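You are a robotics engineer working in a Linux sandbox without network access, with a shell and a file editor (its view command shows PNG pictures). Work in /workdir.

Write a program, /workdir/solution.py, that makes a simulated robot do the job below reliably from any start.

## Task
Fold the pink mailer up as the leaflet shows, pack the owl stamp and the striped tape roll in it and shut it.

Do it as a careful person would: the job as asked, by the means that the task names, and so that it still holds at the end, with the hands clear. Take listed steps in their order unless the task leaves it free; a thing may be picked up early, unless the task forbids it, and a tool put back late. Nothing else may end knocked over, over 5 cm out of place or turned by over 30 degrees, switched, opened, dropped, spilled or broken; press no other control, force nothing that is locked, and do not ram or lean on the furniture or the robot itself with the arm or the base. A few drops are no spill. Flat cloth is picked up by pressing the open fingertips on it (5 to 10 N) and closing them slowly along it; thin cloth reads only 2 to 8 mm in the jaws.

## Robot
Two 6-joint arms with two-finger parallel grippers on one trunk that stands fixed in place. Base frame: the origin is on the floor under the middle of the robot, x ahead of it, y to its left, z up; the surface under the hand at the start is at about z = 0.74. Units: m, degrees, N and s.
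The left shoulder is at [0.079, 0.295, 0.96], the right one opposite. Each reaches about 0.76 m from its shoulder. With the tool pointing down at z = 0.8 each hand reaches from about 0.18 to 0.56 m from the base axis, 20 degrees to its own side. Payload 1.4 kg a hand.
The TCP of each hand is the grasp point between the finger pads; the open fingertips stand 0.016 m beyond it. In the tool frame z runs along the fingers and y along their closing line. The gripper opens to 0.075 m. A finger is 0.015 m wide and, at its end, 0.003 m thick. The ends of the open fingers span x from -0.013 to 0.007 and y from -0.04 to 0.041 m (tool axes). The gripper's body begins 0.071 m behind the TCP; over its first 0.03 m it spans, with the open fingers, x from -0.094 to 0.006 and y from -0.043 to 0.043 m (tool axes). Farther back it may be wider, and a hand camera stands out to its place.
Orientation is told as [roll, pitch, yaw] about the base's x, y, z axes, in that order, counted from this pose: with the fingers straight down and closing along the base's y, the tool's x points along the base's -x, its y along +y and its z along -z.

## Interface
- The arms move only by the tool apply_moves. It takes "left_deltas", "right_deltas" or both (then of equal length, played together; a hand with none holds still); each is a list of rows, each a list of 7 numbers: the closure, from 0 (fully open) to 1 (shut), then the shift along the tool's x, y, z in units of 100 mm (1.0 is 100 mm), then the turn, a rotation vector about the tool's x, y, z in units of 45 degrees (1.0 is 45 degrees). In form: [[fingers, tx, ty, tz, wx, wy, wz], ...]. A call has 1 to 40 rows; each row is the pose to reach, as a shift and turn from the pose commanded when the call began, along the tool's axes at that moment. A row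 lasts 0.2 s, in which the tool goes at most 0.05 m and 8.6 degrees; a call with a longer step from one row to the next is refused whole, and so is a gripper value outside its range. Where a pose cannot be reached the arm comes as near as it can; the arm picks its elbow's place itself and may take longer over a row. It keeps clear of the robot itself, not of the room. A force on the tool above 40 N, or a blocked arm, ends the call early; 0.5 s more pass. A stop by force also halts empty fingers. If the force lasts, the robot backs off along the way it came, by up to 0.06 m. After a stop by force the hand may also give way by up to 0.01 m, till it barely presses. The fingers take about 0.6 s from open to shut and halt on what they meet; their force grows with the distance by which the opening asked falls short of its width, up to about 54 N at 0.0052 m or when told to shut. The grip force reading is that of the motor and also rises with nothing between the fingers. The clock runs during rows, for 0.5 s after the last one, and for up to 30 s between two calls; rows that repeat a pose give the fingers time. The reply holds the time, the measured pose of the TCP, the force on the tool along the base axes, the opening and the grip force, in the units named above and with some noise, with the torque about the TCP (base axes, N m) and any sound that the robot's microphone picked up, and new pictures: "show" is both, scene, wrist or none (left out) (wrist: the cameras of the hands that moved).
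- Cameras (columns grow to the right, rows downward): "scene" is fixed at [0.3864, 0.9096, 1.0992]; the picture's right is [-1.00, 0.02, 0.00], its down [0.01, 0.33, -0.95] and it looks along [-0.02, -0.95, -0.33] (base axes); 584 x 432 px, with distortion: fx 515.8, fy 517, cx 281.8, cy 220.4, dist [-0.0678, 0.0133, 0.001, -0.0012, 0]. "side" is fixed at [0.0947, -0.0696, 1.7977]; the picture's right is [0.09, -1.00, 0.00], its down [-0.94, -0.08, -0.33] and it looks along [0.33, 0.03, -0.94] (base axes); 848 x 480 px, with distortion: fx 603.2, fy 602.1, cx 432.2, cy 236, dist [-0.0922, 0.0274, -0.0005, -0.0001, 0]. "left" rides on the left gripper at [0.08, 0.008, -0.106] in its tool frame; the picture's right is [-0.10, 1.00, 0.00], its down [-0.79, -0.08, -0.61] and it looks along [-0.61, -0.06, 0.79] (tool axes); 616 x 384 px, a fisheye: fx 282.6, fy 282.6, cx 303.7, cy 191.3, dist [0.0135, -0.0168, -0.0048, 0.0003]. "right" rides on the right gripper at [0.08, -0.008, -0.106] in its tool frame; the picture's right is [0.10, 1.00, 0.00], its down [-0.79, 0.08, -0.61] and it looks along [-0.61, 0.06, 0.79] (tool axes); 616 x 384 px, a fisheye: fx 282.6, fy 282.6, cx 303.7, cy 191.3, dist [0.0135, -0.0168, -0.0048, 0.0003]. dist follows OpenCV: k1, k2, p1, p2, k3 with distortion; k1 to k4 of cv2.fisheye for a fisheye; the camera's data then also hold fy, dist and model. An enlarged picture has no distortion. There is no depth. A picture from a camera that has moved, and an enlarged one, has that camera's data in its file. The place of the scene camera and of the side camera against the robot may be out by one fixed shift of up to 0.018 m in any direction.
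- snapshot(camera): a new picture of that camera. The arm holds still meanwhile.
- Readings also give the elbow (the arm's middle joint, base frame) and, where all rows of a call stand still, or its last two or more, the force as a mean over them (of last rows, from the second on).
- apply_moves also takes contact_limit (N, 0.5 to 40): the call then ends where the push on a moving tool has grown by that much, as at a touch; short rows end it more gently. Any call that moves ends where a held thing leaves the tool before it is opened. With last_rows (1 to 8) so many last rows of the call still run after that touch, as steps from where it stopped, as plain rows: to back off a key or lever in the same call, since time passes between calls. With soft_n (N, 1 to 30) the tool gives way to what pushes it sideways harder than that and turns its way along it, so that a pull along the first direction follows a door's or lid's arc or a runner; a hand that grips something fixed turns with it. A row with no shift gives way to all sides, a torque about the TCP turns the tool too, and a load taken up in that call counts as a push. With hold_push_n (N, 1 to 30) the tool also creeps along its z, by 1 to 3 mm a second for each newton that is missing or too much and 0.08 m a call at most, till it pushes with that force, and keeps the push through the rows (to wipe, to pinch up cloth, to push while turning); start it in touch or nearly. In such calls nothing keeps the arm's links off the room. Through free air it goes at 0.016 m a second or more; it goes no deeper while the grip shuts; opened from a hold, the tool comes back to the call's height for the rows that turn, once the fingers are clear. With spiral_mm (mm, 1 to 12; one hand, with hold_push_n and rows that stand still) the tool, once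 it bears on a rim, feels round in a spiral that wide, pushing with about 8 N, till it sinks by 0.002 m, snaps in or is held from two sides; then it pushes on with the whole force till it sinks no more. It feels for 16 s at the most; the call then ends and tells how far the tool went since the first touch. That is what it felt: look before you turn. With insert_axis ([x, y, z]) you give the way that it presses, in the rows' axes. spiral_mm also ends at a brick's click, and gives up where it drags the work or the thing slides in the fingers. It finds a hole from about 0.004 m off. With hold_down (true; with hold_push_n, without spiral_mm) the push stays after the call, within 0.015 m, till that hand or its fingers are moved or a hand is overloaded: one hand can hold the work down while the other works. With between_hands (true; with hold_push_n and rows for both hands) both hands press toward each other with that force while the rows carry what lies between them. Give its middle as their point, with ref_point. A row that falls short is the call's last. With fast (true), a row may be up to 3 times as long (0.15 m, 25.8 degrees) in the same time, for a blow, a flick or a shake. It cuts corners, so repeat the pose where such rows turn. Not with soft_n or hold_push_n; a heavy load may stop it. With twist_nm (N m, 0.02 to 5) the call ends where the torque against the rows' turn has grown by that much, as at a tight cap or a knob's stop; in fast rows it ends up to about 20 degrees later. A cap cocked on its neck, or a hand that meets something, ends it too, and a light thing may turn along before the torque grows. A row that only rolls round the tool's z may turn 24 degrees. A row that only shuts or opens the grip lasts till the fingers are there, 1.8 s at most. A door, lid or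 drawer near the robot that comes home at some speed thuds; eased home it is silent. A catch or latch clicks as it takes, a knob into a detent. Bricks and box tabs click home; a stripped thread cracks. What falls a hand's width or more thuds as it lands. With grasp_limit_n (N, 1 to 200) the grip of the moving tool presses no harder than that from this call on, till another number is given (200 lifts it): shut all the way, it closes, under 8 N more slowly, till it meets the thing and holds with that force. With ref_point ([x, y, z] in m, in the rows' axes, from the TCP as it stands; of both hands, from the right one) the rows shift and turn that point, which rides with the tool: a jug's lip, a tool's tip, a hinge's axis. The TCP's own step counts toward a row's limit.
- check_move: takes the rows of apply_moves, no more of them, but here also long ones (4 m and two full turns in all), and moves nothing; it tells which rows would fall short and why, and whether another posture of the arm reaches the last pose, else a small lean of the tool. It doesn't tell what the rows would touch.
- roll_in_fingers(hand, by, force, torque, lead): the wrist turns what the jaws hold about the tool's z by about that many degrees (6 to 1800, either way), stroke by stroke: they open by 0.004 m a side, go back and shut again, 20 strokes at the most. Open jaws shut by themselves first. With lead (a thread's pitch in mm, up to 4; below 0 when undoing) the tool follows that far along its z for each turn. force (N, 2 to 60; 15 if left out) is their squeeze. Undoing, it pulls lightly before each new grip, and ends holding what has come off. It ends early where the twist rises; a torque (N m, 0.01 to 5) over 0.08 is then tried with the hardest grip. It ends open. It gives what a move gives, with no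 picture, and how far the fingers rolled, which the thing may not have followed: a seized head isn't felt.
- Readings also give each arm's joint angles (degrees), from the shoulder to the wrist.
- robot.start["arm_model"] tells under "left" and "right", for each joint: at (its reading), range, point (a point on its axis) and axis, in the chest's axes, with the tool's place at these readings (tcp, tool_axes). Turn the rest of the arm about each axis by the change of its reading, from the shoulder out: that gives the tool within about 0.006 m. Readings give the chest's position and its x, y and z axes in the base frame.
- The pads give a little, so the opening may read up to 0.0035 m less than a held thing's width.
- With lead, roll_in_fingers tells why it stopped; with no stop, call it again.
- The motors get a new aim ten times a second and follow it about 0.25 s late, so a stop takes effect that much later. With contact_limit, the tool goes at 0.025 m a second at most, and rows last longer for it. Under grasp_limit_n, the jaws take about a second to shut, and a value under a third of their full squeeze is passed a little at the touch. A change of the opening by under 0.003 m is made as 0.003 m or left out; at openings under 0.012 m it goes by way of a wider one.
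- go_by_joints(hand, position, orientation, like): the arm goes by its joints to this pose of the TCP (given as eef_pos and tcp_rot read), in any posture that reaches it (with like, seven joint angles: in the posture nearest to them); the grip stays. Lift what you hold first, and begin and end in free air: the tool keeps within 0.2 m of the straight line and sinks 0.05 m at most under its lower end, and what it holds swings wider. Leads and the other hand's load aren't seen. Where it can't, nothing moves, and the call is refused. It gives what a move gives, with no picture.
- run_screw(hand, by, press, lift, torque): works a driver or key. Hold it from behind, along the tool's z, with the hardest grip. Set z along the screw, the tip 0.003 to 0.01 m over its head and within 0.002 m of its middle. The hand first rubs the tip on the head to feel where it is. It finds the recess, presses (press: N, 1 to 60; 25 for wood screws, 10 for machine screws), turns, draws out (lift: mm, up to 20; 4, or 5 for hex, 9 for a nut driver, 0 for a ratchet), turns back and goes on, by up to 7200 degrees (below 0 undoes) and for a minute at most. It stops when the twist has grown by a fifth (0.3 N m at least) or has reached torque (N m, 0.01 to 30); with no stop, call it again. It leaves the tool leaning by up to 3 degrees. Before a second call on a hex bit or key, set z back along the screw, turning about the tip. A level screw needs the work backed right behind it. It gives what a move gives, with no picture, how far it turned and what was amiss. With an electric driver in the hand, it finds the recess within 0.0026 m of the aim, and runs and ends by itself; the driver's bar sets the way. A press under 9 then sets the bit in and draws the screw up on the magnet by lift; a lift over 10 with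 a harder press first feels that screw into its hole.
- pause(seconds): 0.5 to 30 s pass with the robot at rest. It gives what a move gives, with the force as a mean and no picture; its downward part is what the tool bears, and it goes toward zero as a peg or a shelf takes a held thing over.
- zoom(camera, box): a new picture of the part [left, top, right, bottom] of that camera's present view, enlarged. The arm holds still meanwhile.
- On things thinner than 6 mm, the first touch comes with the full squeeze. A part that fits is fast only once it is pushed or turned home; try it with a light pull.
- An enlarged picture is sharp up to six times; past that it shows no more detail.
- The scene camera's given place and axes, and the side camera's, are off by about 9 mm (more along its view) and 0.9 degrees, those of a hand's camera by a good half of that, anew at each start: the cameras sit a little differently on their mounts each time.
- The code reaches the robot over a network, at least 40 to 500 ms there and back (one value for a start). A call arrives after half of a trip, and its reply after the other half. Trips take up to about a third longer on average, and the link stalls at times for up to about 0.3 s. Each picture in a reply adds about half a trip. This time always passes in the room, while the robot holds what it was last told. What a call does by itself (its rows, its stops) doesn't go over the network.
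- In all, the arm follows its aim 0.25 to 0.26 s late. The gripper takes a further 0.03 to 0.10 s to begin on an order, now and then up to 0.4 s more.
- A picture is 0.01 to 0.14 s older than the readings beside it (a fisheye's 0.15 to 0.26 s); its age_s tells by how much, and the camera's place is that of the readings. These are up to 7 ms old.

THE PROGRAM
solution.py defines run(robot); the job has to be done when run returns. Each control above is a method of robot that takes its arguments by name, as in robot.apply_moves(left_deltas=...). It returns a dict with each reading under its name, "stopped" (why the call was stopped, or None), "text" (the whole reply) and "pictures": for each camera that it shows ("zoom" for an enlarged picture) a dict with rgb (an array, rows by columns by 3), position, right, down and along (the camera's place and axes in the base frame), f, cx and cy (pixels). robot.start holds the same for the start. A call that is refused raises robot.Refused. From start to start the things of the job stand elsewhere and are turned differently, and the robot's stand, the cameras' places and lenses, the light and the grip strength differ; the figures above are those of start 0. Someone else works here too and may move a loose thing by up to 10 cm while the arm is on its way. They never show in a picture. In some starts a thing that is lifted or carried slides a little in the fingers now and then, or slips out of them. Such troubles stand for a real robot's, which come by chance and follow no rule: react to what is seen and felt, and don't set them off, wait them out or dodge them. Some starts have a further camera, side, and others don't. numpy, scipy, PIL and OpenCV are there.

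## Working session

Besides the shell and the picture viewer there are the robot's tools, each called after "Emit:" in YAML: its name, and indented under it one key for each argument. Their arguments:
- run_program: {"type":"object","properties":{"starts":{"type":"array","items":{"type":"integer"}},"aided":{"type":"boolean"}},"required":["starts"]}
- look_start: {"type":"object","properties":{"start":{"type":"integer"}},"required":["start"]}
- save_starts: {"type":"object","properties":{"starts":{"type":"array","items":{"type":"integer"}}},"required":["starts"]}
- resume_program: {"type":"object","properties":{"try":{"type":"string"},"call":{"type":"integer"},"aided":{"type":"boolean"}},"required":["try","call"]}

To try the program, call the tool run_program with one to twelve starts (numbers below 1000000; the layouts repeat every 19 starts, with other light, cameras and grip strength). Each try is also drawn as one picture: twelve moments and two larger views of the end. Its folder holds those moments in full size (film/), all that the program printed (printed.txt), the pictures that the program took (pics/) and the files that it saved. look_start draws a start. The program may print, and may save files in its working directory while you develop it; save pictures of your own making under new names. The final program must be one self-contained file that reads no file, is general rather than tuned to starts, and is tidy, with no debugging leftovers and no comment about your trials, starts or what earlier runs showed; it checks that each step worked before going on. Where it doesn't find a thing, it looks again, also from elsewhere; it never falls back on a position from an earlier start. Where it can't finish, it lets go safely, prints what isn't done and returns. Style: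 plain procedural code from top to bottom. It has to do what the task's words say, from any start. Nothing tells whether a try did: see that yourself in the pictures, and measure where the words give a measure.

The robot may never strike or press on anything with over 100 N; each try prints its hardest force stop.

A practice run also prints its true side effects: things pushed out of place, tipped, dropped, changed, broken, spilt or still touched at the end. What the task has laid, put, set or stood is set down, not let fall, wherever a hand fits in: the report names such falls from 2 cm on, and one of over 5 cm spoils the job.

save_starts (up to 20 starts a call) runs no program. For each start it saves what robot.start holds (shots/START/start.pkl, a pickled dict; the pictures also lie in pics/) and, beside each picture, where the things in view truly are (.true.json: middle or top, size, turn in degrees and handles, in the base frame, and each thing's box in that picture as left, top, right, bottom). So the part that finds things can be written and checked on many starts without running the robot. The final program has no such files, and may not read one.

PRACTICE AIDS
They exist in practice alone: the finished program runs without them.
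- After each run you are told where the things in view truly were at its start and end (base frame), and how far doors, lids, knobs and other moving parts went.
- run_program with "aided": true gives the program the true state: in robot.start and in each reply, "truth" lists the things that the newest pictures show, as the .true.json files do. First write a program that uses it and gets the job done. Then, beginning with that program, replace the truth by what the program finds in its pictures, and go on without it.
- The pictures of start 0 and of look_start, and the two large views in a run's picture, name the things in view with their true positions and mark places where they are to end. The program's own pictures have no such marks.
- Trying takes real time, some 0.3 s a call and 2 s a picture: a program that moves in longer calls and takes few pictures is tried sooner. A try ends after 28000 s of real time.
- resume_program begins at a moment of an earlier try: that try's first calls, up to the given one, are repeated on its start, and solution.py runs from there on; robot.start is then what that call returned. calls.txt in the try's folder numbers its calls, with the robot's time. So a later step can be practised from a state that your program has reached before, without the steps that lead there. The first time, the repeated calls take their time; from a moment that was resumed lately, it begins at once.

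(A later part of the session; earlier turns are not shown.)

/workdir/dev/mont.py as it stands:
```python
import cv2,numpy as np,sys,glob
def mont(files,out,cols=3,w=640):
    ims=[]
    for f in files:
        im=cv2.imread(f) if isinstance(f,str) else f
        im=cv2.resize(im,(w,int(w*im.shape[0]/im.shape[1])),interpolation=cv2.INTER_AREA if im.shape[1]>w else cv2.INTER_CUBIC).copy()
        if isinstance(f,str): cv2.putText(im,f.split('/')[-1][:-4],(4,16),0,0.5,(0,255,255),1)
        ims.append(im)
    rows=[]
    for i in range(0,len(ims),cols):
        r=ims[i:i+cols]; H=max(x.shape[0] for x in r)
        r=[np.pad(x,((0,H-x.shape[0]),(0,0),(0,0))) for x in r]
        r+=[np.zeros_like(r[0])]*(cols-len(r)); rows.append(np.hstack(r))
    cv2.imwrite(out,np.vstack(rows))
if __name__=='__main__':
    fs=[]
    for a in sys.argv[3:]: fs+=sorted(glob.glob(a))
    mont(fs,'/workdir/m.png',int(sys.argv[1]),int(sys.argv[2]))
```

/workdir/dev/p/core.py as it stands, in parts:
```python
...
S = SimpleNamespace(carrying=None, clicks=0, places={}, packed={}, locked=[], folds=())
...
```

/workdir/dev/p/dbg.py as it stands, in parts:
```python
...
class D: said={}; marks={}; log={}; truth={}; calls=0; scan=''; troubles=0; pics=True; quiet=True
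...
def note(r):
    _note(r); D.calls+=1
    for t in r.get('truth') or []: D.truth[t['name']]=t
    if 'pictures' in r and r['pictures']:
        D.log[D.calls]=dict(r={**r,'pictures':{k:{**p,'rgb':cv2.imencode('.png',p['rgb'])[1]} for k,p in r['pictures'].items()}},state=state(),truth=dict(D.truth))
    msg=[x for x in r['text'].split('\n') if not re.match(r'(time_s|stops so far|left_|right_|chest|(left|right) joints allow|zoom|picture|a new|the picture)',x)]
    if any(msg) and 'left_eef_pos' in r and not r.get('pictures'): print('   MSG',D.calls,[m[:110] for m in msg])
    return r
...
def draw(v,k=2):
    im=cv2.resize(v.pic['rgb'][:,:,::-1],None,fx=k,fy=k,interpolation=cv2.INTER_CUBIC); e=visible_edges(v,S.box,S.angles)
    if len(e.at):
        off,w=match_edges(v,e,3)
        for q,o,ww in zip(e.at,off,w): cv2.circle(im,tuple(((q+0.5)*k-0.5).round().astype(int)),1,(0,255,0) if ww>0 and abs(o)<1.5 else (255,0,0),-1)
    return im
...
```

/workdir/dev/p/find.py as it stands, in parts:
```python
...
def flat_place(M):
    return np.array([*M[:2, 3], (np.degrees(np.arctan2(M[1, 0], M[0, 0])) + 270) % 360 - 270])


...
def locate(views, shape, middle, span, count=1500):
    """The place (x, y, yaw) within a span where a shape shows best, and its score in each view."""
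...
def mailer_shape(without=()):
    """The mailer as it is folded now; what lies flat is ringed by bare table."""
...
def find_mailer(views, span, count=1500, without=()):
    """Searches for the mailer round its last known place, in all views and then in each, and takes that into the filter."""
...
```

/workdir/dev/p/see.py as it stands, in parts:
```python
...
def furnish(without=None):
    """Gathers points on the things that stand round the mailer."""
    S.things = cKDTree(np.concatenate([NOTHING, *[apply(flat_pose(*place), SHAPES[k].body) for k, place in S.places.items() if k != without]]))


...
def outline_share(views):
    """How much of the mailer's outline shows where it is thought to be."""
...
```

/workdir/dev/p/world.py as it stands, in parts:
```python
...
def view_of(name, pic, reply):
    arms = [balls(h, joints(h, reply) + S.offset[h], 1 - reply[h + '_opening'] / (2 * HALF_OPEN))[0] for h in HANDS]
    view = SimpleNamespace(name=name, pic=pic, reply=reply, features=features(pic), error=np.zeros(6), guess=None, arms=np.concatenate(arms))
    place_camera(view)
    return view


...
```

```bash
cd /workdir/runs/052*; cut -c1-220 printed.txt | grep -v ' t \[' | head -70; ls | head -40; cat /tmp/dryA.txt
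```

```text
   item owl stamp [('scene', array([0.427, -0.163, -195.254]), array([0.66])), ('left', array([0.428, -0.151, -7.679]), array([0.29])), ('right', array([0.394, -0.193, 170.79]), array([0.69]))] (array([0.41, -0.171, 0.75
   item tape roll [('scene', array([0.4, -0.24, -205.031]), array([0.55])), ('left', array([0.417, -0.159, -89.015]), array([0.18])), ('right', array([0.374, -0.269, -123.063]), array([0.97]))] (array([0.383, -0.249, 0.7
   places {'leaflet': array([0.764, 0.152, 1.084]), 'tray': array([0.414, -0.203, -19.803]), 'owl stamp': array([0.394, -0.193, 170.79]), 'tape roll': array([0.374, -0.269, -123.063])} edge 0.264
5 == MARK survey cpu4 t7 box 419,116,-105,0
  go left room 17/17 cost 1 [10 62 61 47 86 -4] flip_ways left back ear 0.078 -1 -10
7 see l 0.98 e[17 5 0]   t16 box 419,116,-105,0
11 press t24 l[-79.6 73.8 2.1] F[-0.2 -0.4 -18.7] o59.8 l[-139.2 73.8 -0.1] F[-0.2 -0.4 -18.7] o59.8 box 419,116,-105,0
13 turn t34 l[-77.6 74.5 0.4] F[-1 -0.4 -16.3] o43.7 box 419,117,-105,0 lbe=44.4
18 see l,sc,r 0.69 e[18 5 1] lbe:16/17.5 [54] t38 box 418,116,-105,0 lbe=17.5
18 == MARK lift the back ears cpu5 t38 box 418,116,-105,0 lbe=17.5
   item owl stamp [('scene', array([0.429, -0.165, -195.244]), array([0.66])), ('left', array([0.474, -0.1, -122.625]), array([0.21])), ('right', array([0.383, -0.202, -188.181]), array([0.63]))] (array([0.41, -0.171, 0.
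   item tape roll [('scene', array([0.402, -0.242, 64.818]), array([0.55])), ('left', array([0.45, -0.157, 169.475]), array([0.2])), ('right', array([0.366, -0.278, 64.321]), array([0.94]))] (array([0.383, -0.249, 0.753]
   places {'leaflet': array([0.764, 0.152, 1.084]), 'tray': array([0.415, -0.205, -22.242]), 'owl stamp': array([0.429, -0.165, -195.244]), 'tape roll': array([0.366, -0.278, 64.321])} edge 0.264
  move [0.436 0.121 -104.27] -> [0.389 0.149 -104.27] room 27 cost 1/0 n59 from None
  go left room 45/45 cost 0 [19 57 72 52 90 94] drag_ways 90 1 0
24 see l 0.99 e[17 4 1]   t54 box 418,116,-105,0
28 carried t62 l[-11 33.4 1.9] F[-1 -3 -6.4] o0.0 box 400,126,-103,0
32 see l,sc,r 0.68 e[17 3 0]   t65 box 393,129,-103,0
  go left room 13/13 cost 1 [36 67 52 54 97 23] flip_ways right back ear 0.078 1 10
34 see l 0.97 e[18 2 0]   t71 box 393,129,-103,0
40 press t81 l[77.1 74.3 2.1] F[0.5 -0.2 -17.3] o59.6 l[136.7 74.2 -0.7] F[0.5 -0.2 -17.3] o59.6 box 393,129,-103,0
42 turn t91 l[77.8 75.5 -3.3] F[-0.5 -1.2 -13.3] o43.2 box 393,128,-103,0 rbe=43
47 see l,sc,r 0.70 e[16 1 -0] rbe:16/16.6 [60] t95 box 393,130,-103,0 rbe=16.6
47 == MARK lift the back ears cpu9 t95 box 393,130,-103,0 lbe=17.5 rbe=16.6
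  go left room 54/49 cost 1 [20 56 71 42 91 7] press_ways [-0.03 0.083 0] [1 0 0] 0.6 1 10 17
49 see l 0.99 e[17 2 -0]   t100 box 393,130,-103,0
52 hold t107 l[-29.5 81.2 1.3] F[-0.4 -0.5 -17.7] o30.6 box 393,130,-103,0
  go right room 49/49 cost 13 [23 52 91 15 62 42] sweep_ways right back ear 0.078 35 0 -90 165
54 see r 0.11 e[17 2 0]   t112 box 393,130,-103,0
56 see r,sc,l 0.03 e[17 3 -0]   t112 box 393,130,-103,0
83 see r,sc,l 0.74 e[17 3 -0] rbe:43/43.4 [59] t148 box 393,130,-103,0
83 == MARK fold the back ears cpu11 t148 box 393,130,-103,0 lbe=17.5 rbe=43.4
  go left room 54/51 cost 1 [19 56 71 42 91 6] press_ways [-0.03 0.083 0] [1 0 0] 0.6 1 10 17
86 see l 0.98 e[17 3 -0]   t155 box 393,130,-103,0
90 hold t164 l[-30.7 80.1 1.3] F[-0.2 -0.7 -18] o30.6 box 393,130,-103,0
  go right room 54/51 cost 11 [22 51 95 4 55 45] sweep_ways right back ear 0.078 45 0 -90 165
92 see r 0.12 e[18 4 0]   t168 box 393,130,-103,0
94 see r,sc,l 0.11 e[17 4 0]   t168 box 393,130,-103,0
118 see r,sc,l 0.76 e[17 4 -0] rbe:46/46.8 [60] t200 box 393,130,-103,0
118 == MARK fold the back ears cpu14 t200 box 393,130,-103,0 lbe=17.5 rbe=46.8
  go left room 54/51 cost 1 [19 56 71 42 91 6] press_ways [-0.03 0.083 0] [1 0 0] 0.6 1 10 17
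121 see l 0.98 e[17 3 -0]   t208 box 393,130,-103,0
124 hold t215 l[-29.9 80.7 1.4] F[-0 -0.5 -17.7] o30.6 box 393,130,-103,0
  go right room 56/51 cost 11 [22 51 95 4 55 45] sweep_ways right back ear 0.078 45 0 -90 165
126 see r 0.10 e[17 4 -0]   t220 box 393,130,-103,0
128 see r,sc,l 0.11 e[17 3 -0]   t220 box 393,130,-103,0
151 see r,sc,l 0.76 e[17 3 -0] rbe:47/47.1 [59] t251 box 393,130,-103,0 rbe=47.1
151 == MARK fold the back ears cpu16 t251 box 393,130,-103,0 lbe=17.5 rbe=47.1
  go left room 54/51 cost 1 [19 56 71 42 91 6] press_ways [-0.03 0.083 0] [1 0 0] 0.6 1 10 17
154 see l 0.98 e[17 3 -0]   t259 box 393,130,-103,0
157 hold t266 l[-30.1 82.1 1.1] F[0 -0.7 -17.7] o30.6 box 393,130,-103,0
  go right room 56/51 cost 11 [22 51 95 4 55 45] sweep_ways right back ear 0.078 45 0 -90 165
159 see r 0.10 e[17 3 -0]   t270 box 393,130,-103,0
161 see r,sc,l 0.09 e[17 4 0]   t270 box 393,130,-103,0
184 see r,sc,l 0.76 e[17 3 -0] rbe:47/47.1 [60] t302 box 393,130,-103,0 rbe=47.1
184 == MARK fold the back ears cpu19 t302 box 393,130,-103,0 lbe=17.5 rbe=47.1
  go left room 54/51 cost 1 [19 56 71 42 91 6] press_ways [-0.03 0.083 0] [1 0 0] 0.6 1 10 17
187 see l 0.98 e[17 4 -0]   t310 box 393,130,-103,0
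190 hold t316 l[-29.7 80.5 1.3] F[-0.2 -0.4 -18.1] o30.6 box 393,130,-103,0
  go right room 56/51 cost 11 [22 51 95 4 55 45] sweep_ways right back ear 0.078 45 0 -90 165
192 see r 0.10 e[17 4 -0]   t321 box 393,130,-103,0
194 see r,sc,l 0.10 e[17 4 -0]   t321 box 393,130,-103,0
217 see r,sc,l 0.76 e[17 4 -0] rbe:47/47.8 [59] t353 box 393,130,-103,0 rbe=47.8
217 == MARK fold the back ears cpu21 t353 box 393,130,-103,0 lbe=17.4 rbe=47.8
Stopped: could not fold the back ears. Still to do: fold the back ears, lift the front and side flaps, crease the back wall, fold the front wall up, fold the front ears in, lock the sides, pack the stamp and the tape, fo
END cpu21 ['fold the back ears'] troubles 0
221 MARK end t370 box 393,130,-103,0 lbe=17.4 rbe=47.8
calls.txt
film
film.png
log.pkl
marks.pkl
pics
printed.txt
solution.py
v0007_left.jpg
v0018_left.jpg
v0018_right.jpg
v0018_scene.jpg
v0024_left.jpg
v0032_left.jpg
v0032_right.jpg
v0032_scene.jpg
v0034_left.jpg
v0047_left.jpg
v0047_right.jpg
v0047_scene.jpg
v0049_left.jpg
v0054_right.jpg
v0056_left.jpg
v0056_right.jpg
v0056_scene.jpg
v0083_left.jpg
v0083_right.jpg
v0083_scene.jpg
v0086_left.jpg
v0092_right.jpg
v0094_left.jpg
v0094_right.jpg
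v0094_scene.jpg
v0118_left.jpg
v0118_right.jpg
v0118_scene.jpg
v0121_left.jpg
v0126_right.jpg
v0128_left.jpg
v0128_right.jpg
=== start 0
 fli:l59/2 fli:l33/0 swe:r33/14  move [0.367 0.23 -63] -> [0.269 0.161 -89.296] room 22 cost 12/11 n142 from None
 car:l49/0 swe:l22/11 fli:l30/2 fli:l20/2  move [0.269 0.161 -89.296] -> [0.348 0.214 -54.106] room 29 cost 1/0 n78 from None
 car:l77/0 fli:l29/1  move [0.348 0.214 -54.106] -> [0.379 0.175 -38.409] room 29 cost 0/0 n31 from 35 cost 17
 car:l87/0 rai:l29/0 swe:r18/11  move [0.379 0.175 -38.409] -> [0.414 0.217 -64.195] room 30 cost 4/0 n19 from None
 car:l81/0 cur:r30/0  move [0.414 0.217 -64.195] -> [0.361 0.154 -113.136] room 25 cost 4/0 n73 from 8 cost 5
 car:l65/0 cur:l25/0 rai:r19/7 sid:l19/4  move [0.361 0.154 -113.136] -> [0.34 0.232 -82.213] room 18 cost 14/4 n222 from 7 cost 14
 car:l52/0 sid:r18/4  move [0.34 0.232 -82.213] -> [0.35 0.182 -117.736] room 27 cost 2/0 n228 from 12 cost 14
 car:l53/0 pic:r27/2 put:r27/2 pic:r25/3 put:r27/8  move [0.35 0.182 -117.736] -> [0.361 0.148 -79.444] room 34 cost 4/0 n89 from None
 car:l53/0 cur:r34/0 cur:l44/0 ben:r30/7 clo:l24/3END cpu79 ['shut the lid'] troubles 0
sim 1006 real 79
=== start 1
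 fli:l54/1 fli:l41/0 swe:r49/13 swe:l33/12 fli:l54/4 fli:r12/1  move [0.333 0.11 -109] -> [0.344 0.112 -75.333] room 32 cost 2/0 n78 from 8 cost 2
 car:l60/0 fli:r32/2  move [0.344 0.112 -75.333] -> [0.378 0.107 -48.283] room 22 cost 0/0 n143 from 15 cost 15
 car:l77/0 rai:l22/0 swe:r29/13 cur:r15/0  move [0.378 0.107 -48.283] -> [0.388 0.125 -80.527] room 22 cost 4/0 n1 from 4 cost 12
 car:l75/0 cur:l22/0 rai:r28/4 sid:l28/4 sid:r25/4  move [0.388 0.125 -80.527] -> [0.379 0.097 -117.156] room 20 cost 2/0 n229 from 2 cost 9
 car:l70/0 pic:r20/2 put:r20/2 pic:r17/2 put:r17/3  move [0.379 0.097 -117.156] -> [0.373 0.112 -84.366] room 31 cost 4/0 n28 from None
 car:l70/0 cur:r31/0 cur:l40/0 ben:l19/4 clo:l17/3END cpu113 ['shut the lid'] troubles 0
sim 933 real 34
=== start 2
 fli:l22/1 fli:l16/1 swe:r54/11 swe:l18/11 fli:r25/9 fli:l11/0  move [0.302 0.109 -70] -> [0.295 0.151 -96.032] room 29 cost 2/0 n22 from 10 cost 2
 car:l79/0 fli:l29/2  move [0.295 0.151 -96.032] -> [0.297 0.115 -50.717] room 31 cost 2/0 n173 from 4 cost 17
 car:l68/0 rai:l31/2  move [0.297 0.115 -50.717] -> [0.368 0.124 -47.006] room 29 cost 14/12 n114 from None
 car:l66/0 swe:r29/13  move [0.368 0.124 -47.006] -> [0.407 0.11 -57.035] room 40 cost 4/0 n42 from 24 cost 16
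 car:l73/0 cur:r40/0 cur:l19/3 rai:l28/4 sid:r28/5  move [0.407 0.11 -57.035] -> [0.389 0.132 -83.644] room 24 cost 10/4 n2 from None
 car:l73/0 sid:l24/4  move [0.389 0.132 -83.644] -> [0.352 0.166 -112.955] room 20 cost 2/0 n223 from 1 cost 8
 car:l62/0 pic:r20/2 put:r20/2 pic:r22/3 put:r22/8  move [0.352 0.166 -112.955] -> [0.352 0.131 -83.131] room 33 cost 4/0 n47 from None
 car:l62/0 cur:r33/0 cur:l43/0 ben:r29/5 clo:l23/3END cpu207 ['shut the lid'] troubles 0
sim 971 real 93
=== start 3
 fli:l48/0 fli:l44/1 swe:r56/11 swe:l31/11 fli:l26/2 fli:l24/2  move [0.279 0.13 -88] -> [0.319 0.113 -56.404] room 20 cost 0/0 n105 from None
 car:l85/0 fli:l20/0 rai:l50/17 rai:l58/0  move [0.319 0.113 -56.404] -> [0.368 0.124 -47.006] room 29 cost 14/12 n104 from None
 car:l67/0 swe:r29/13  move [0.368 0.124 -47.006] -> [0.389 0.132 -83.644] room 50 cost 5/0 n1 from 22 cost 16
 car:l78/0 cur:r50/0 cur:l20/0 rai:r29/4 sid:l29/4 sid:r24/4  move [0.389 0.132 -83.644] -> [0.352 0.166 -112.955] room 20 cost 2/0 n223 from 1 cost 8
 car:l62/0 pic:r20/2 put:r20/2 pic:r22/3 put:r22/8  move [0.352 0.166 -112.955] -> [0.352 0.131 -83.131] room 33 cost 4/0 n47 from None
 car:l62/0 cur:r33/0 cur:l43/0 ben:r29/5 clo:l23/3END cpu295 ['shut the lid'] troubles 0
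sim 957 real 89
=== start 4
 fli:l49/0 fli:l45/1 swe:r54/11  move [0.31 0.173 -79] -> [0.313 0.119 -91.819] room 28 cost 12/11 n62 from None
 car:l51/0 swe:l28/11 fli:l34/4 fli:l28/4  move [0.313 0.119 -91.819] -> [0.352 0.136 -70.176] room 33 cost 2/0 n53 from 1 cost 11
 car:l76/0 fli:l33/2  move [0.352 0.136 -70.176] -> [0.378 0.107 -48.283] room 21 cost 0/0 n123 from 17 cost 15
 car:l79/0 rai:l21/0 swe:r29/13 cur:r15/0  move [0.378 0.107 -48.283] -> [0.388 0.125 -80.527] room 22 cost 4/0 n1 from 4 cost 12
 car:l75/0 cur:l22/0 rai:r28/4 sid:l28/4 sid:r20/5  move [0.388 0.125 -80.527] -> [0.379 0.097 -117.156] room 20 cost 2/0 n226 from 9 cost 17
 car:l70/0 pic:r20/2 put:r20/2 pic:r17/2 put:r17/3  move [0.379 0.097 -117.156] -> [0.367 0.104 -90.402] room 42 cost 5/0 n19 from None
 car:l70/0 cur:r42/0 cur:l30/0 ben:r29/5 clo:l22/3END cpu336 ['shut the lid'] troubles 0
sim 940 real 41
=== start 5
 fli:l45/1 fli:l13/0 swe:r57/13  move [0.28 0.142 -58] -> [0.318 0.136 -98.093] room 24 cost 12/11 n68 from None
 car:l54/0 swe:l24/11 fli:l44/4 fli:l17/2  move [0.318 0.136 -98.093] -> [0.352 0.136 -70.176] room 33 cost 2/0 n37 from 16 cost 11
 car:l72/0 fli:l33/2  move [0.352 0.136 -70.176] -> [0.369 0.132 -41.416] room 26 cost 0/0 n96 from 17 cost 15
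 car:l79/0 rai:l26/0 swe:r26/13  move [0.369 0.132 -41.416] -> [0.407 0.11 -57.035] room 41 cost 4/0 n41 from 2 cost 12
 car:l73/0 cur:r41/0 cur:l19/3 rai:l28/4 sid:r28/5  move [0.407 0.11 -57.035] -> [0.389 0.132 -83.644] room 24 cost 10/4 n2 from None
 car:l73/0 sid:l24/4  move [0.389 0.132 -83.644] -> [0.359 0.074 -108.384] room 21 cost 5/0 n245 from None
 car:l83/0 pic:r21/0 put:r21/5 pic:r25/2 put:r25/9  move [0.359 0.074 -108.384] -> [0.367 0.104 -90.402] room 42 cost 5/0 n8 from 7 cost 5
 car:l84/0 cur:r42/0 cur:l30/0 ben:r29/5 clo:l22/3END cpu394 ['shut the lid'] troubles 0
sim 965 real 58
=== start 7
 fli:l35/2 fli:l21/0 swe:r38/18  move [0.35 0.21 -52] -> [0.277 0.163 -86.991] room 7 cost 13/11 n151 from None
 car:l56/0  move [0.277 0.163 -86.991] -> [0.314 0.196 -121.892] room 18 cost 14/11 n53 from 7 cost 13
 car:l69/0 swe:l18/14 fli:l53/4 fli:l25/14  move [0.314 0.196 -121.892] -> [0.325 0.22 -62.147] room 27 cost 1/0 n147 from 5 cost 1
 car:l68/0 fli:l27/1  move [0.325 0.22 -62.147] -> [0.381 0.161 -41.986] room 24 cost 0/0 n111 from 38 cost 17
 car:l85/0 rai:l24/0 swe:r18/11  move [0.381 0.161 -41.986] -> [0.431 0.162 -56.969] room 32 cost 4/0 n9 from 2 cost 7
 car:l75/0 cur:r32/0 cur:l20/3 rai:l30/4 sid:r30/5  move [0.431 0.162 -56.969] -> [0.406 0.149 -86.784] room 25 cost 10/4 n8 from None
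 car:l75/0 sid:l25/4  move [0.406 0.149 -86.784] -> [0.368 0.155 -120.488] room 26 cost 2/0 n227 from 4 cost 8
 car:l53/0 pic:r26/2 put:r26/2 pic:r27/3 put:r27/8  move [0.368 0.155 -120.488] -> [0.352 0.131 -83.131] room 33 cost 4/0 n81 from None
 car:l53/0 cur:r33/0 cur:l43/0 ben:r29/5 clo:l23/3END cpu471 ['shut the lid'] troubles 0
sim 990 real 78
=== start 8
 fli:l15/2  move [0.391 0.113 -68] -> [0.351 0.151 -68] room 18 cost 0/0 n248 from None
 dra:l65/0 fli:l17/0 swe:r56/13  move [0.353 0.15 -67.994] -> [0.334 0.087 -82.96] room 28 cost 12/11 n107 from None
 car:l75/0 swe:l28/11 fli:l16/4 fli:r20/9  move [0.334 0.087 -82.96] -> [0.357 0.093 -69.693] room 38 cost 2/0 n39 from 9 cost 2
 car:l74/0 fli:l38/2  move [0.357 0.093 -69.693] -> [0.378 0.107 -48.283] room 22 cost 0/0 n136 from 24 cost 15
 car:l77/0 rai:l22/0 swe:r29/13 cur:r15/0  move [0.378 0.107 -48.283] -> [0.388 0.125 -80.527] room 22 cost 4/0 n1 from 4 cost 12
 car:l75/0 cur:l22/0 rai:l33/4 sid:r33/5 sid:l23/4  move [0.388 0.125 -80.527] -> [0.379 0.097 -117.156] room 20 cost 2/0 n228 from 2 cost 9
 car:l70/0 pic:r20/2 put:r20/2 pic:r17/2 put:r17/3  move [0.379 0.097 -117.156] -> [0.373 0.112 -84.366] room 31 cost 4/0 n28 from None
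 car:l70/0 cur:r31/0 cur:l40/0 ben:l19/4 clo:l17/3END cpu516 ['shut the lid'] troubles 0
sim 979 real 44
=== start 9
 fli:l55/0 fli:l63/1 swe:r41/11 swe:l42/13 fli:l55/4 fli:l29/10  move [0.307 0.123 -111] -> [0.319 0.113 -56.404] room 20 cost 0/0 n153 from 2 cost 2
 car:l68/0 fli:l20/0 rai:l50/17 rai:l58/0  move [0.319 0.113 -56.404] -> [0.368 0.124 -47.006] room 29 cost 14/12 n109 from None
 car:l67/0 swe:r29/13  move [0.368 0.124 -47.006] -> [0.389 0.132 -83.644] room 50 cost 5/0 n1 from 24 cost 16
 car:l78/0 cur:r50/0 cur:l20/0 rai:r29/4 sid:l29/4 sid:r24/4  move [0.389 0.132 -83.644] -> [0.359 0.074 -108.384] room 21 cost 5/0 n245 from None
 car:l83/0 pic:r16/0 put:r21/5 pic:r25/2 put:r25/9  move [0.359 0.074 -108.384] -> [0.367 0.104 -90.402] room 42 cost 5/0 n8 from 7 cost 5
 car:l84/0 cur:r42/0 cur:l30/0 ben:r29/5 clo:l22/3END cpu615 ['shut the lid'] troubles 0
sim 951 real 99
```

```bash
cd /workdir; python3 dev/mont.py 2 800 runs/052*/v0054_right.jpg runs/052*/v0047_right.jpg runs/052*/v0047_left.jpg runs/052*/v0047_scene.jpg
```

```text
(no output)
```

View /workdir/m.png

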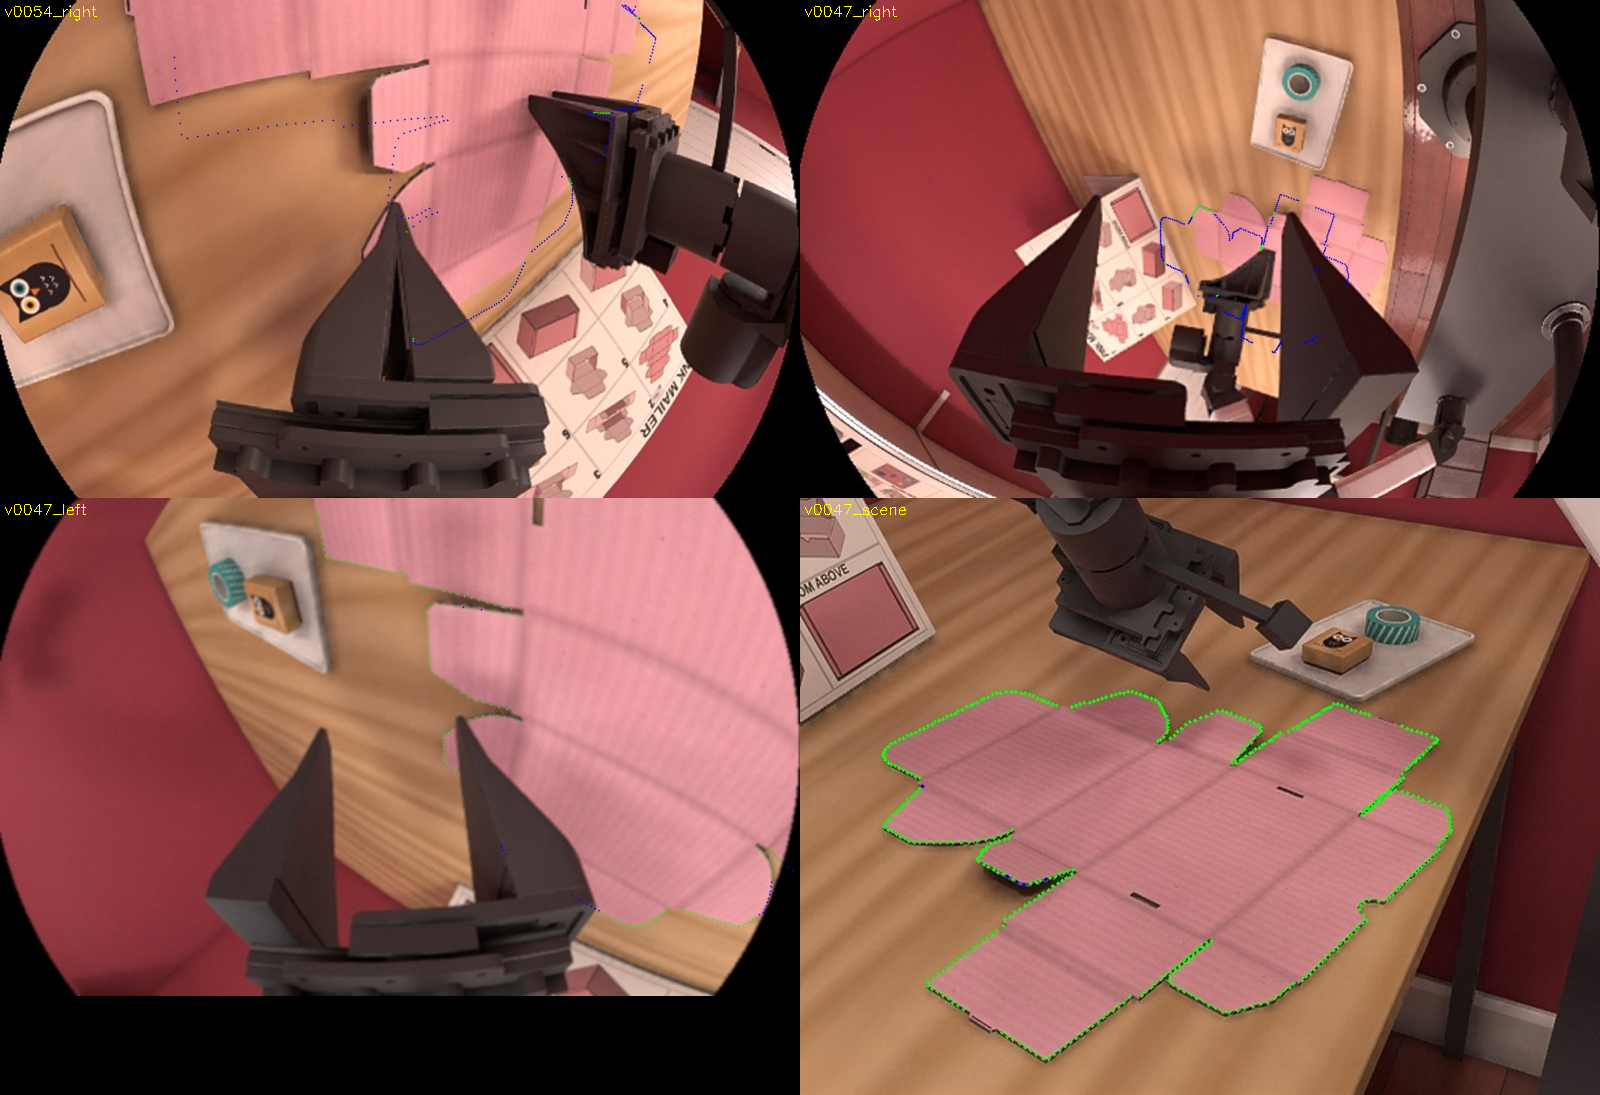

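```bash
cd /workdir/dev/p; cat > rep.py <<'E'
# offline replay of logged pictures: from rep import *; load('052'); v=at(call)
import pickle,glob,sys,os
exec(''.join(open('/workdir/dev/p/%s.py'%k).read() for k in 'core model vis world find see place ops pack main dbg'.split()))
D.pics=False
def load(run):
    global LOG,MARKS
    d=sorted(glob.glob('/workdir/runs/'+run+'*'))[-1]; LOG=pickle.load(open(d+'/log.pkl','rb')); MARKS=pickle.load(open(d+'/marks.pkl','rb'))
    m=list(MARKS.values())[0]; S.arm,S.fixed=m[4],m[5]; return LOG
def restore(c):
    vars(S).update(pickle.loads(LOG[c]['state'])); D.truth=LOG[c]['truth']; furnish(); S.last=LOG[c]['r'] if 'left_eef_pos' in LOG[c]['r'] else S.last
def raw(c,k=None):
    r=LOG[c]['r']; k=k or list(r['pictures'])[0]; p=r['pictures'][k]
    return ('scene' if k=='zoom' else k),{**p,'rgb':cv2.imdecode(p['rgb'],1)},r
def at(c,k=None): return view_of(*raw(c,k))
def sheet(views,path='/workdir/m.png',w=800):
    ims=[cv2.resize(draw(v),(w,int(w*.62))) for v in views]
    while len(ims)%2: ims.append(ims[0]*0)
    cv2.imwrite(path,np.vstack([np.hstack(ims[i:i+2]) for i in range(0,len(ims),2)]))
E
cat > /tmp/a.py <<'E'
import sys; sys.path.insert(0,'/workdir/dev/p')
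exec(open('/workdir/dev/p/rep.py').read())
L=load('052'); print([(c,list(L[c]['r']['pictures']),'left_eef_pos' in L[c]['r']) for c in list(L)[:12]])
restore(0); restore(5); views=[at(c) for c in (3,4,5)]
shape=mailer_shape(); place,sc=locate(views,shape,flat_place(S.box),(0.3,0.4,180),3000); print(place,sc)
for v in views: print(v.name,locate([v],shape,place,(0.06,0.06,8),600),locate([v],shape,place,(0.12,0.12,15),3000))
print(find_mailer(views,(0.3,0.4,180),3000),[outline_share([v]) for v in views],S.offset,flat_place(S.box))
sheet(views)
E
python3 /tmp/a.py
```

```text
[(0, ['scene', 'right', 'left', 'side'], True), (3, ['scene'], False), (4, ['left'], False), (5, ['right'], False), (7, ['left'], False), (16, ['left'], False), (17, ['zoom'], False), (18, ['right'], False), (20, ['scene'], False), (21, ['left'], False), (22, ['right'], False), (24, ['left'], False)]Traceback (most recent call last):
  File "/tmp/a.py", line 4, in <module>
    restore(0); restore(5); views=[at(c) for c in (3,4,5)]
                                   ~~^^^
  File "<string>", line 14, in at
  File "<string>", line 741, in view_of
  File "<string>", line 134, in joints
KeyError: 'left_joint angles'
```

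View /workdir/m.png

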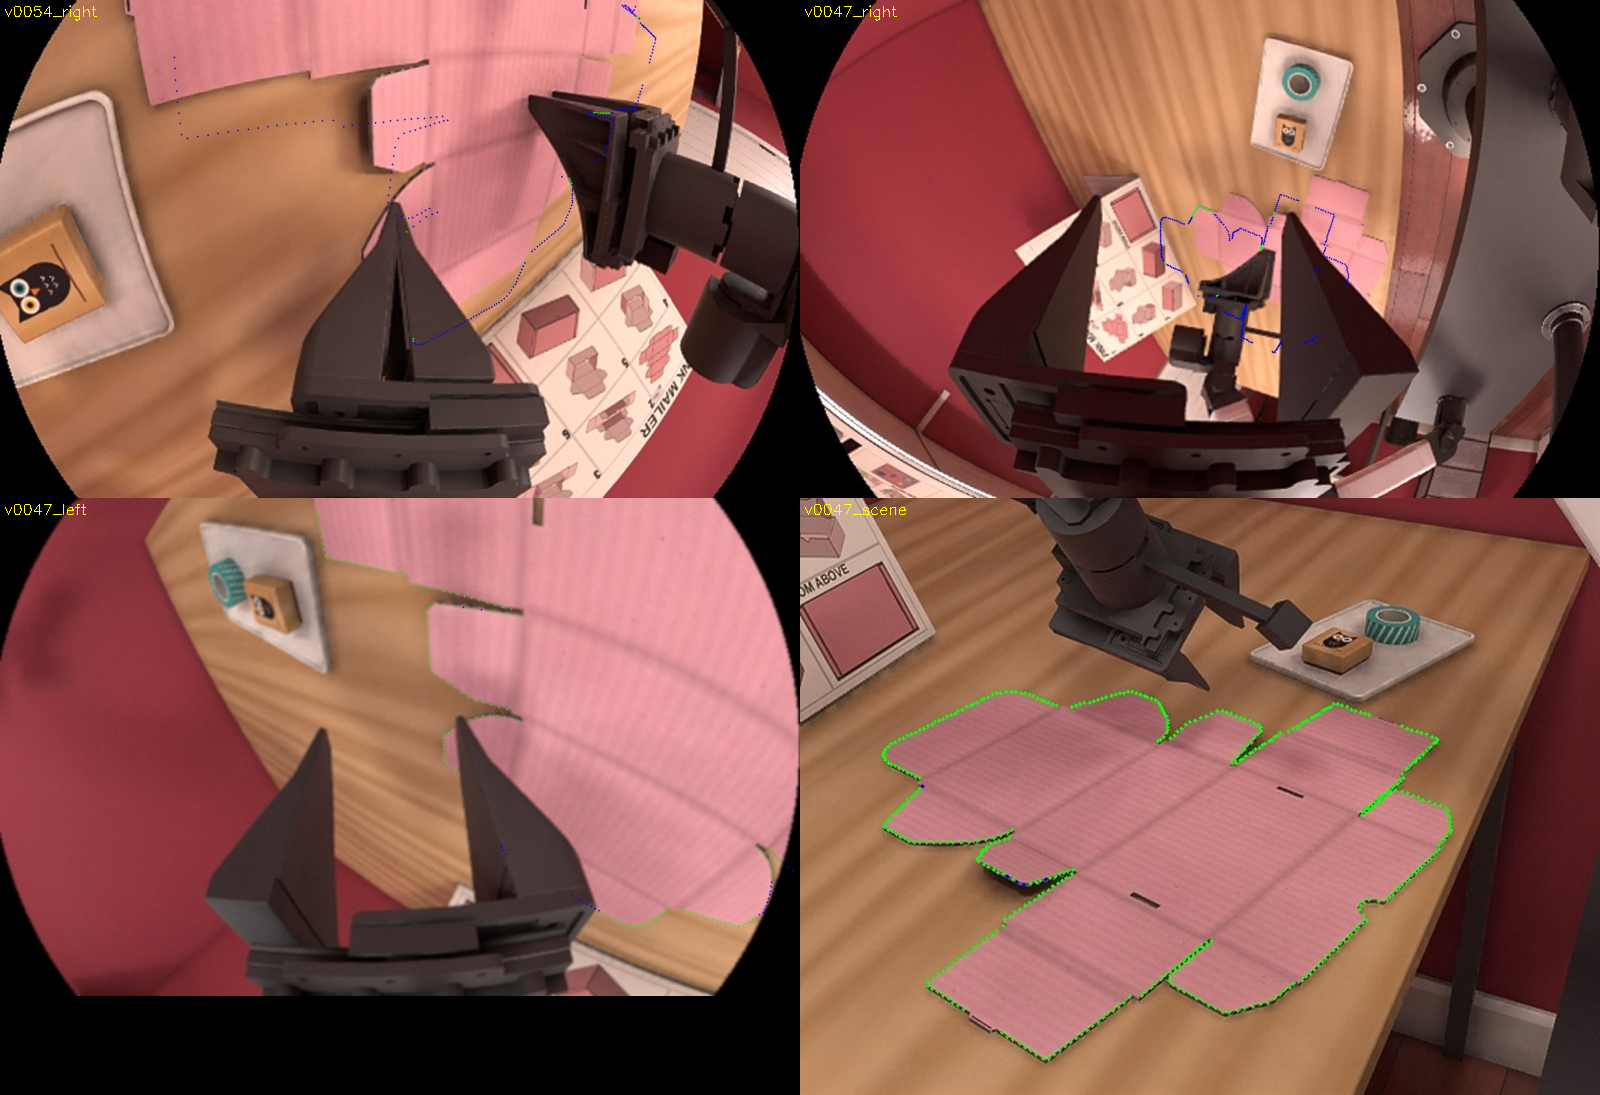

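```bash
cd /workdir/dev/p; sed -i "s/,state=state(),truth=dict(D.truth))/,state=state(),truth=dict(D.truth),last={k:v for k,v in S.last.items() if k not in('pictures','truth')})/" dbg.py
python3 - <<'E'
s=open('rep.py').read()
s=s.replace("S.last=LOG[c]['r'] if 'left_eef_pos' in LOG[c]['r'] else S.last","S.last=last(c)")
s=s.replace("cv2.imdecode(p['rgb'],1)},r","cv2.imdecode(p['rgb'],1)},last(c)")
s+="def last(c): return LOG[c].get('last') or (LOG[0]['r'] if c==0 else MARKS[min(k for k in MARKS if k>=c)][3])\n"
open('rep.py','w').write(s)
E
python3 /tmp/a.py
```

```text
[(0, ['scene', 'right', 'left', 'side'], True), (3, ['scene'], False), (4, ['left'], False), (5, ['right'], False), (7, ['left'], False), (16, ['left'], False), (17, ['zoom'], False), (18, ['right'], False), (20, ['scene'], False), (21, ['left'], False), (22, ['right'], False), (24, ['left'], False)]
[0.424394 0.107384 -105.379] [0.707279 0.273657 0.105475]
scene (array([0.424838, 0.107788, -105.366]), array([0.710549])) (array([0.42491, 0.107566, -105.362]), array([0.710051]))
left (array([0.387933, 0.114986, -102.418]), array([0.477348])) (array([0.388018, 0.115035, -102.435]), array([0.477511]))
right (array([0.372543, 0.0841965, -100.533]), array([0.380305])) (array([0.359057, 0.0688259, -97.6398]), array([0.405177]))
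(np.float64(0.71054862258782), np.float64(0.8851508120649652)) [np.float64(0.9972222222222222), np.float64(1.0), np.float64(0.023411371237458192)] {'left': array([-0.314609, -0.660659, -0.334171, -2.90351, -0.716217, -0.808589]), 'right': array([0, 0, 0, 0, 0, 0]), 'scene': array([0.0195406, -0.0176128, -0.00846483, 0.00854325, 0.0104142, 0.00801382]), 'side': array([0, 0, 0, 0, 0, 0])} [0.433832 0.121131 -104.34]
```

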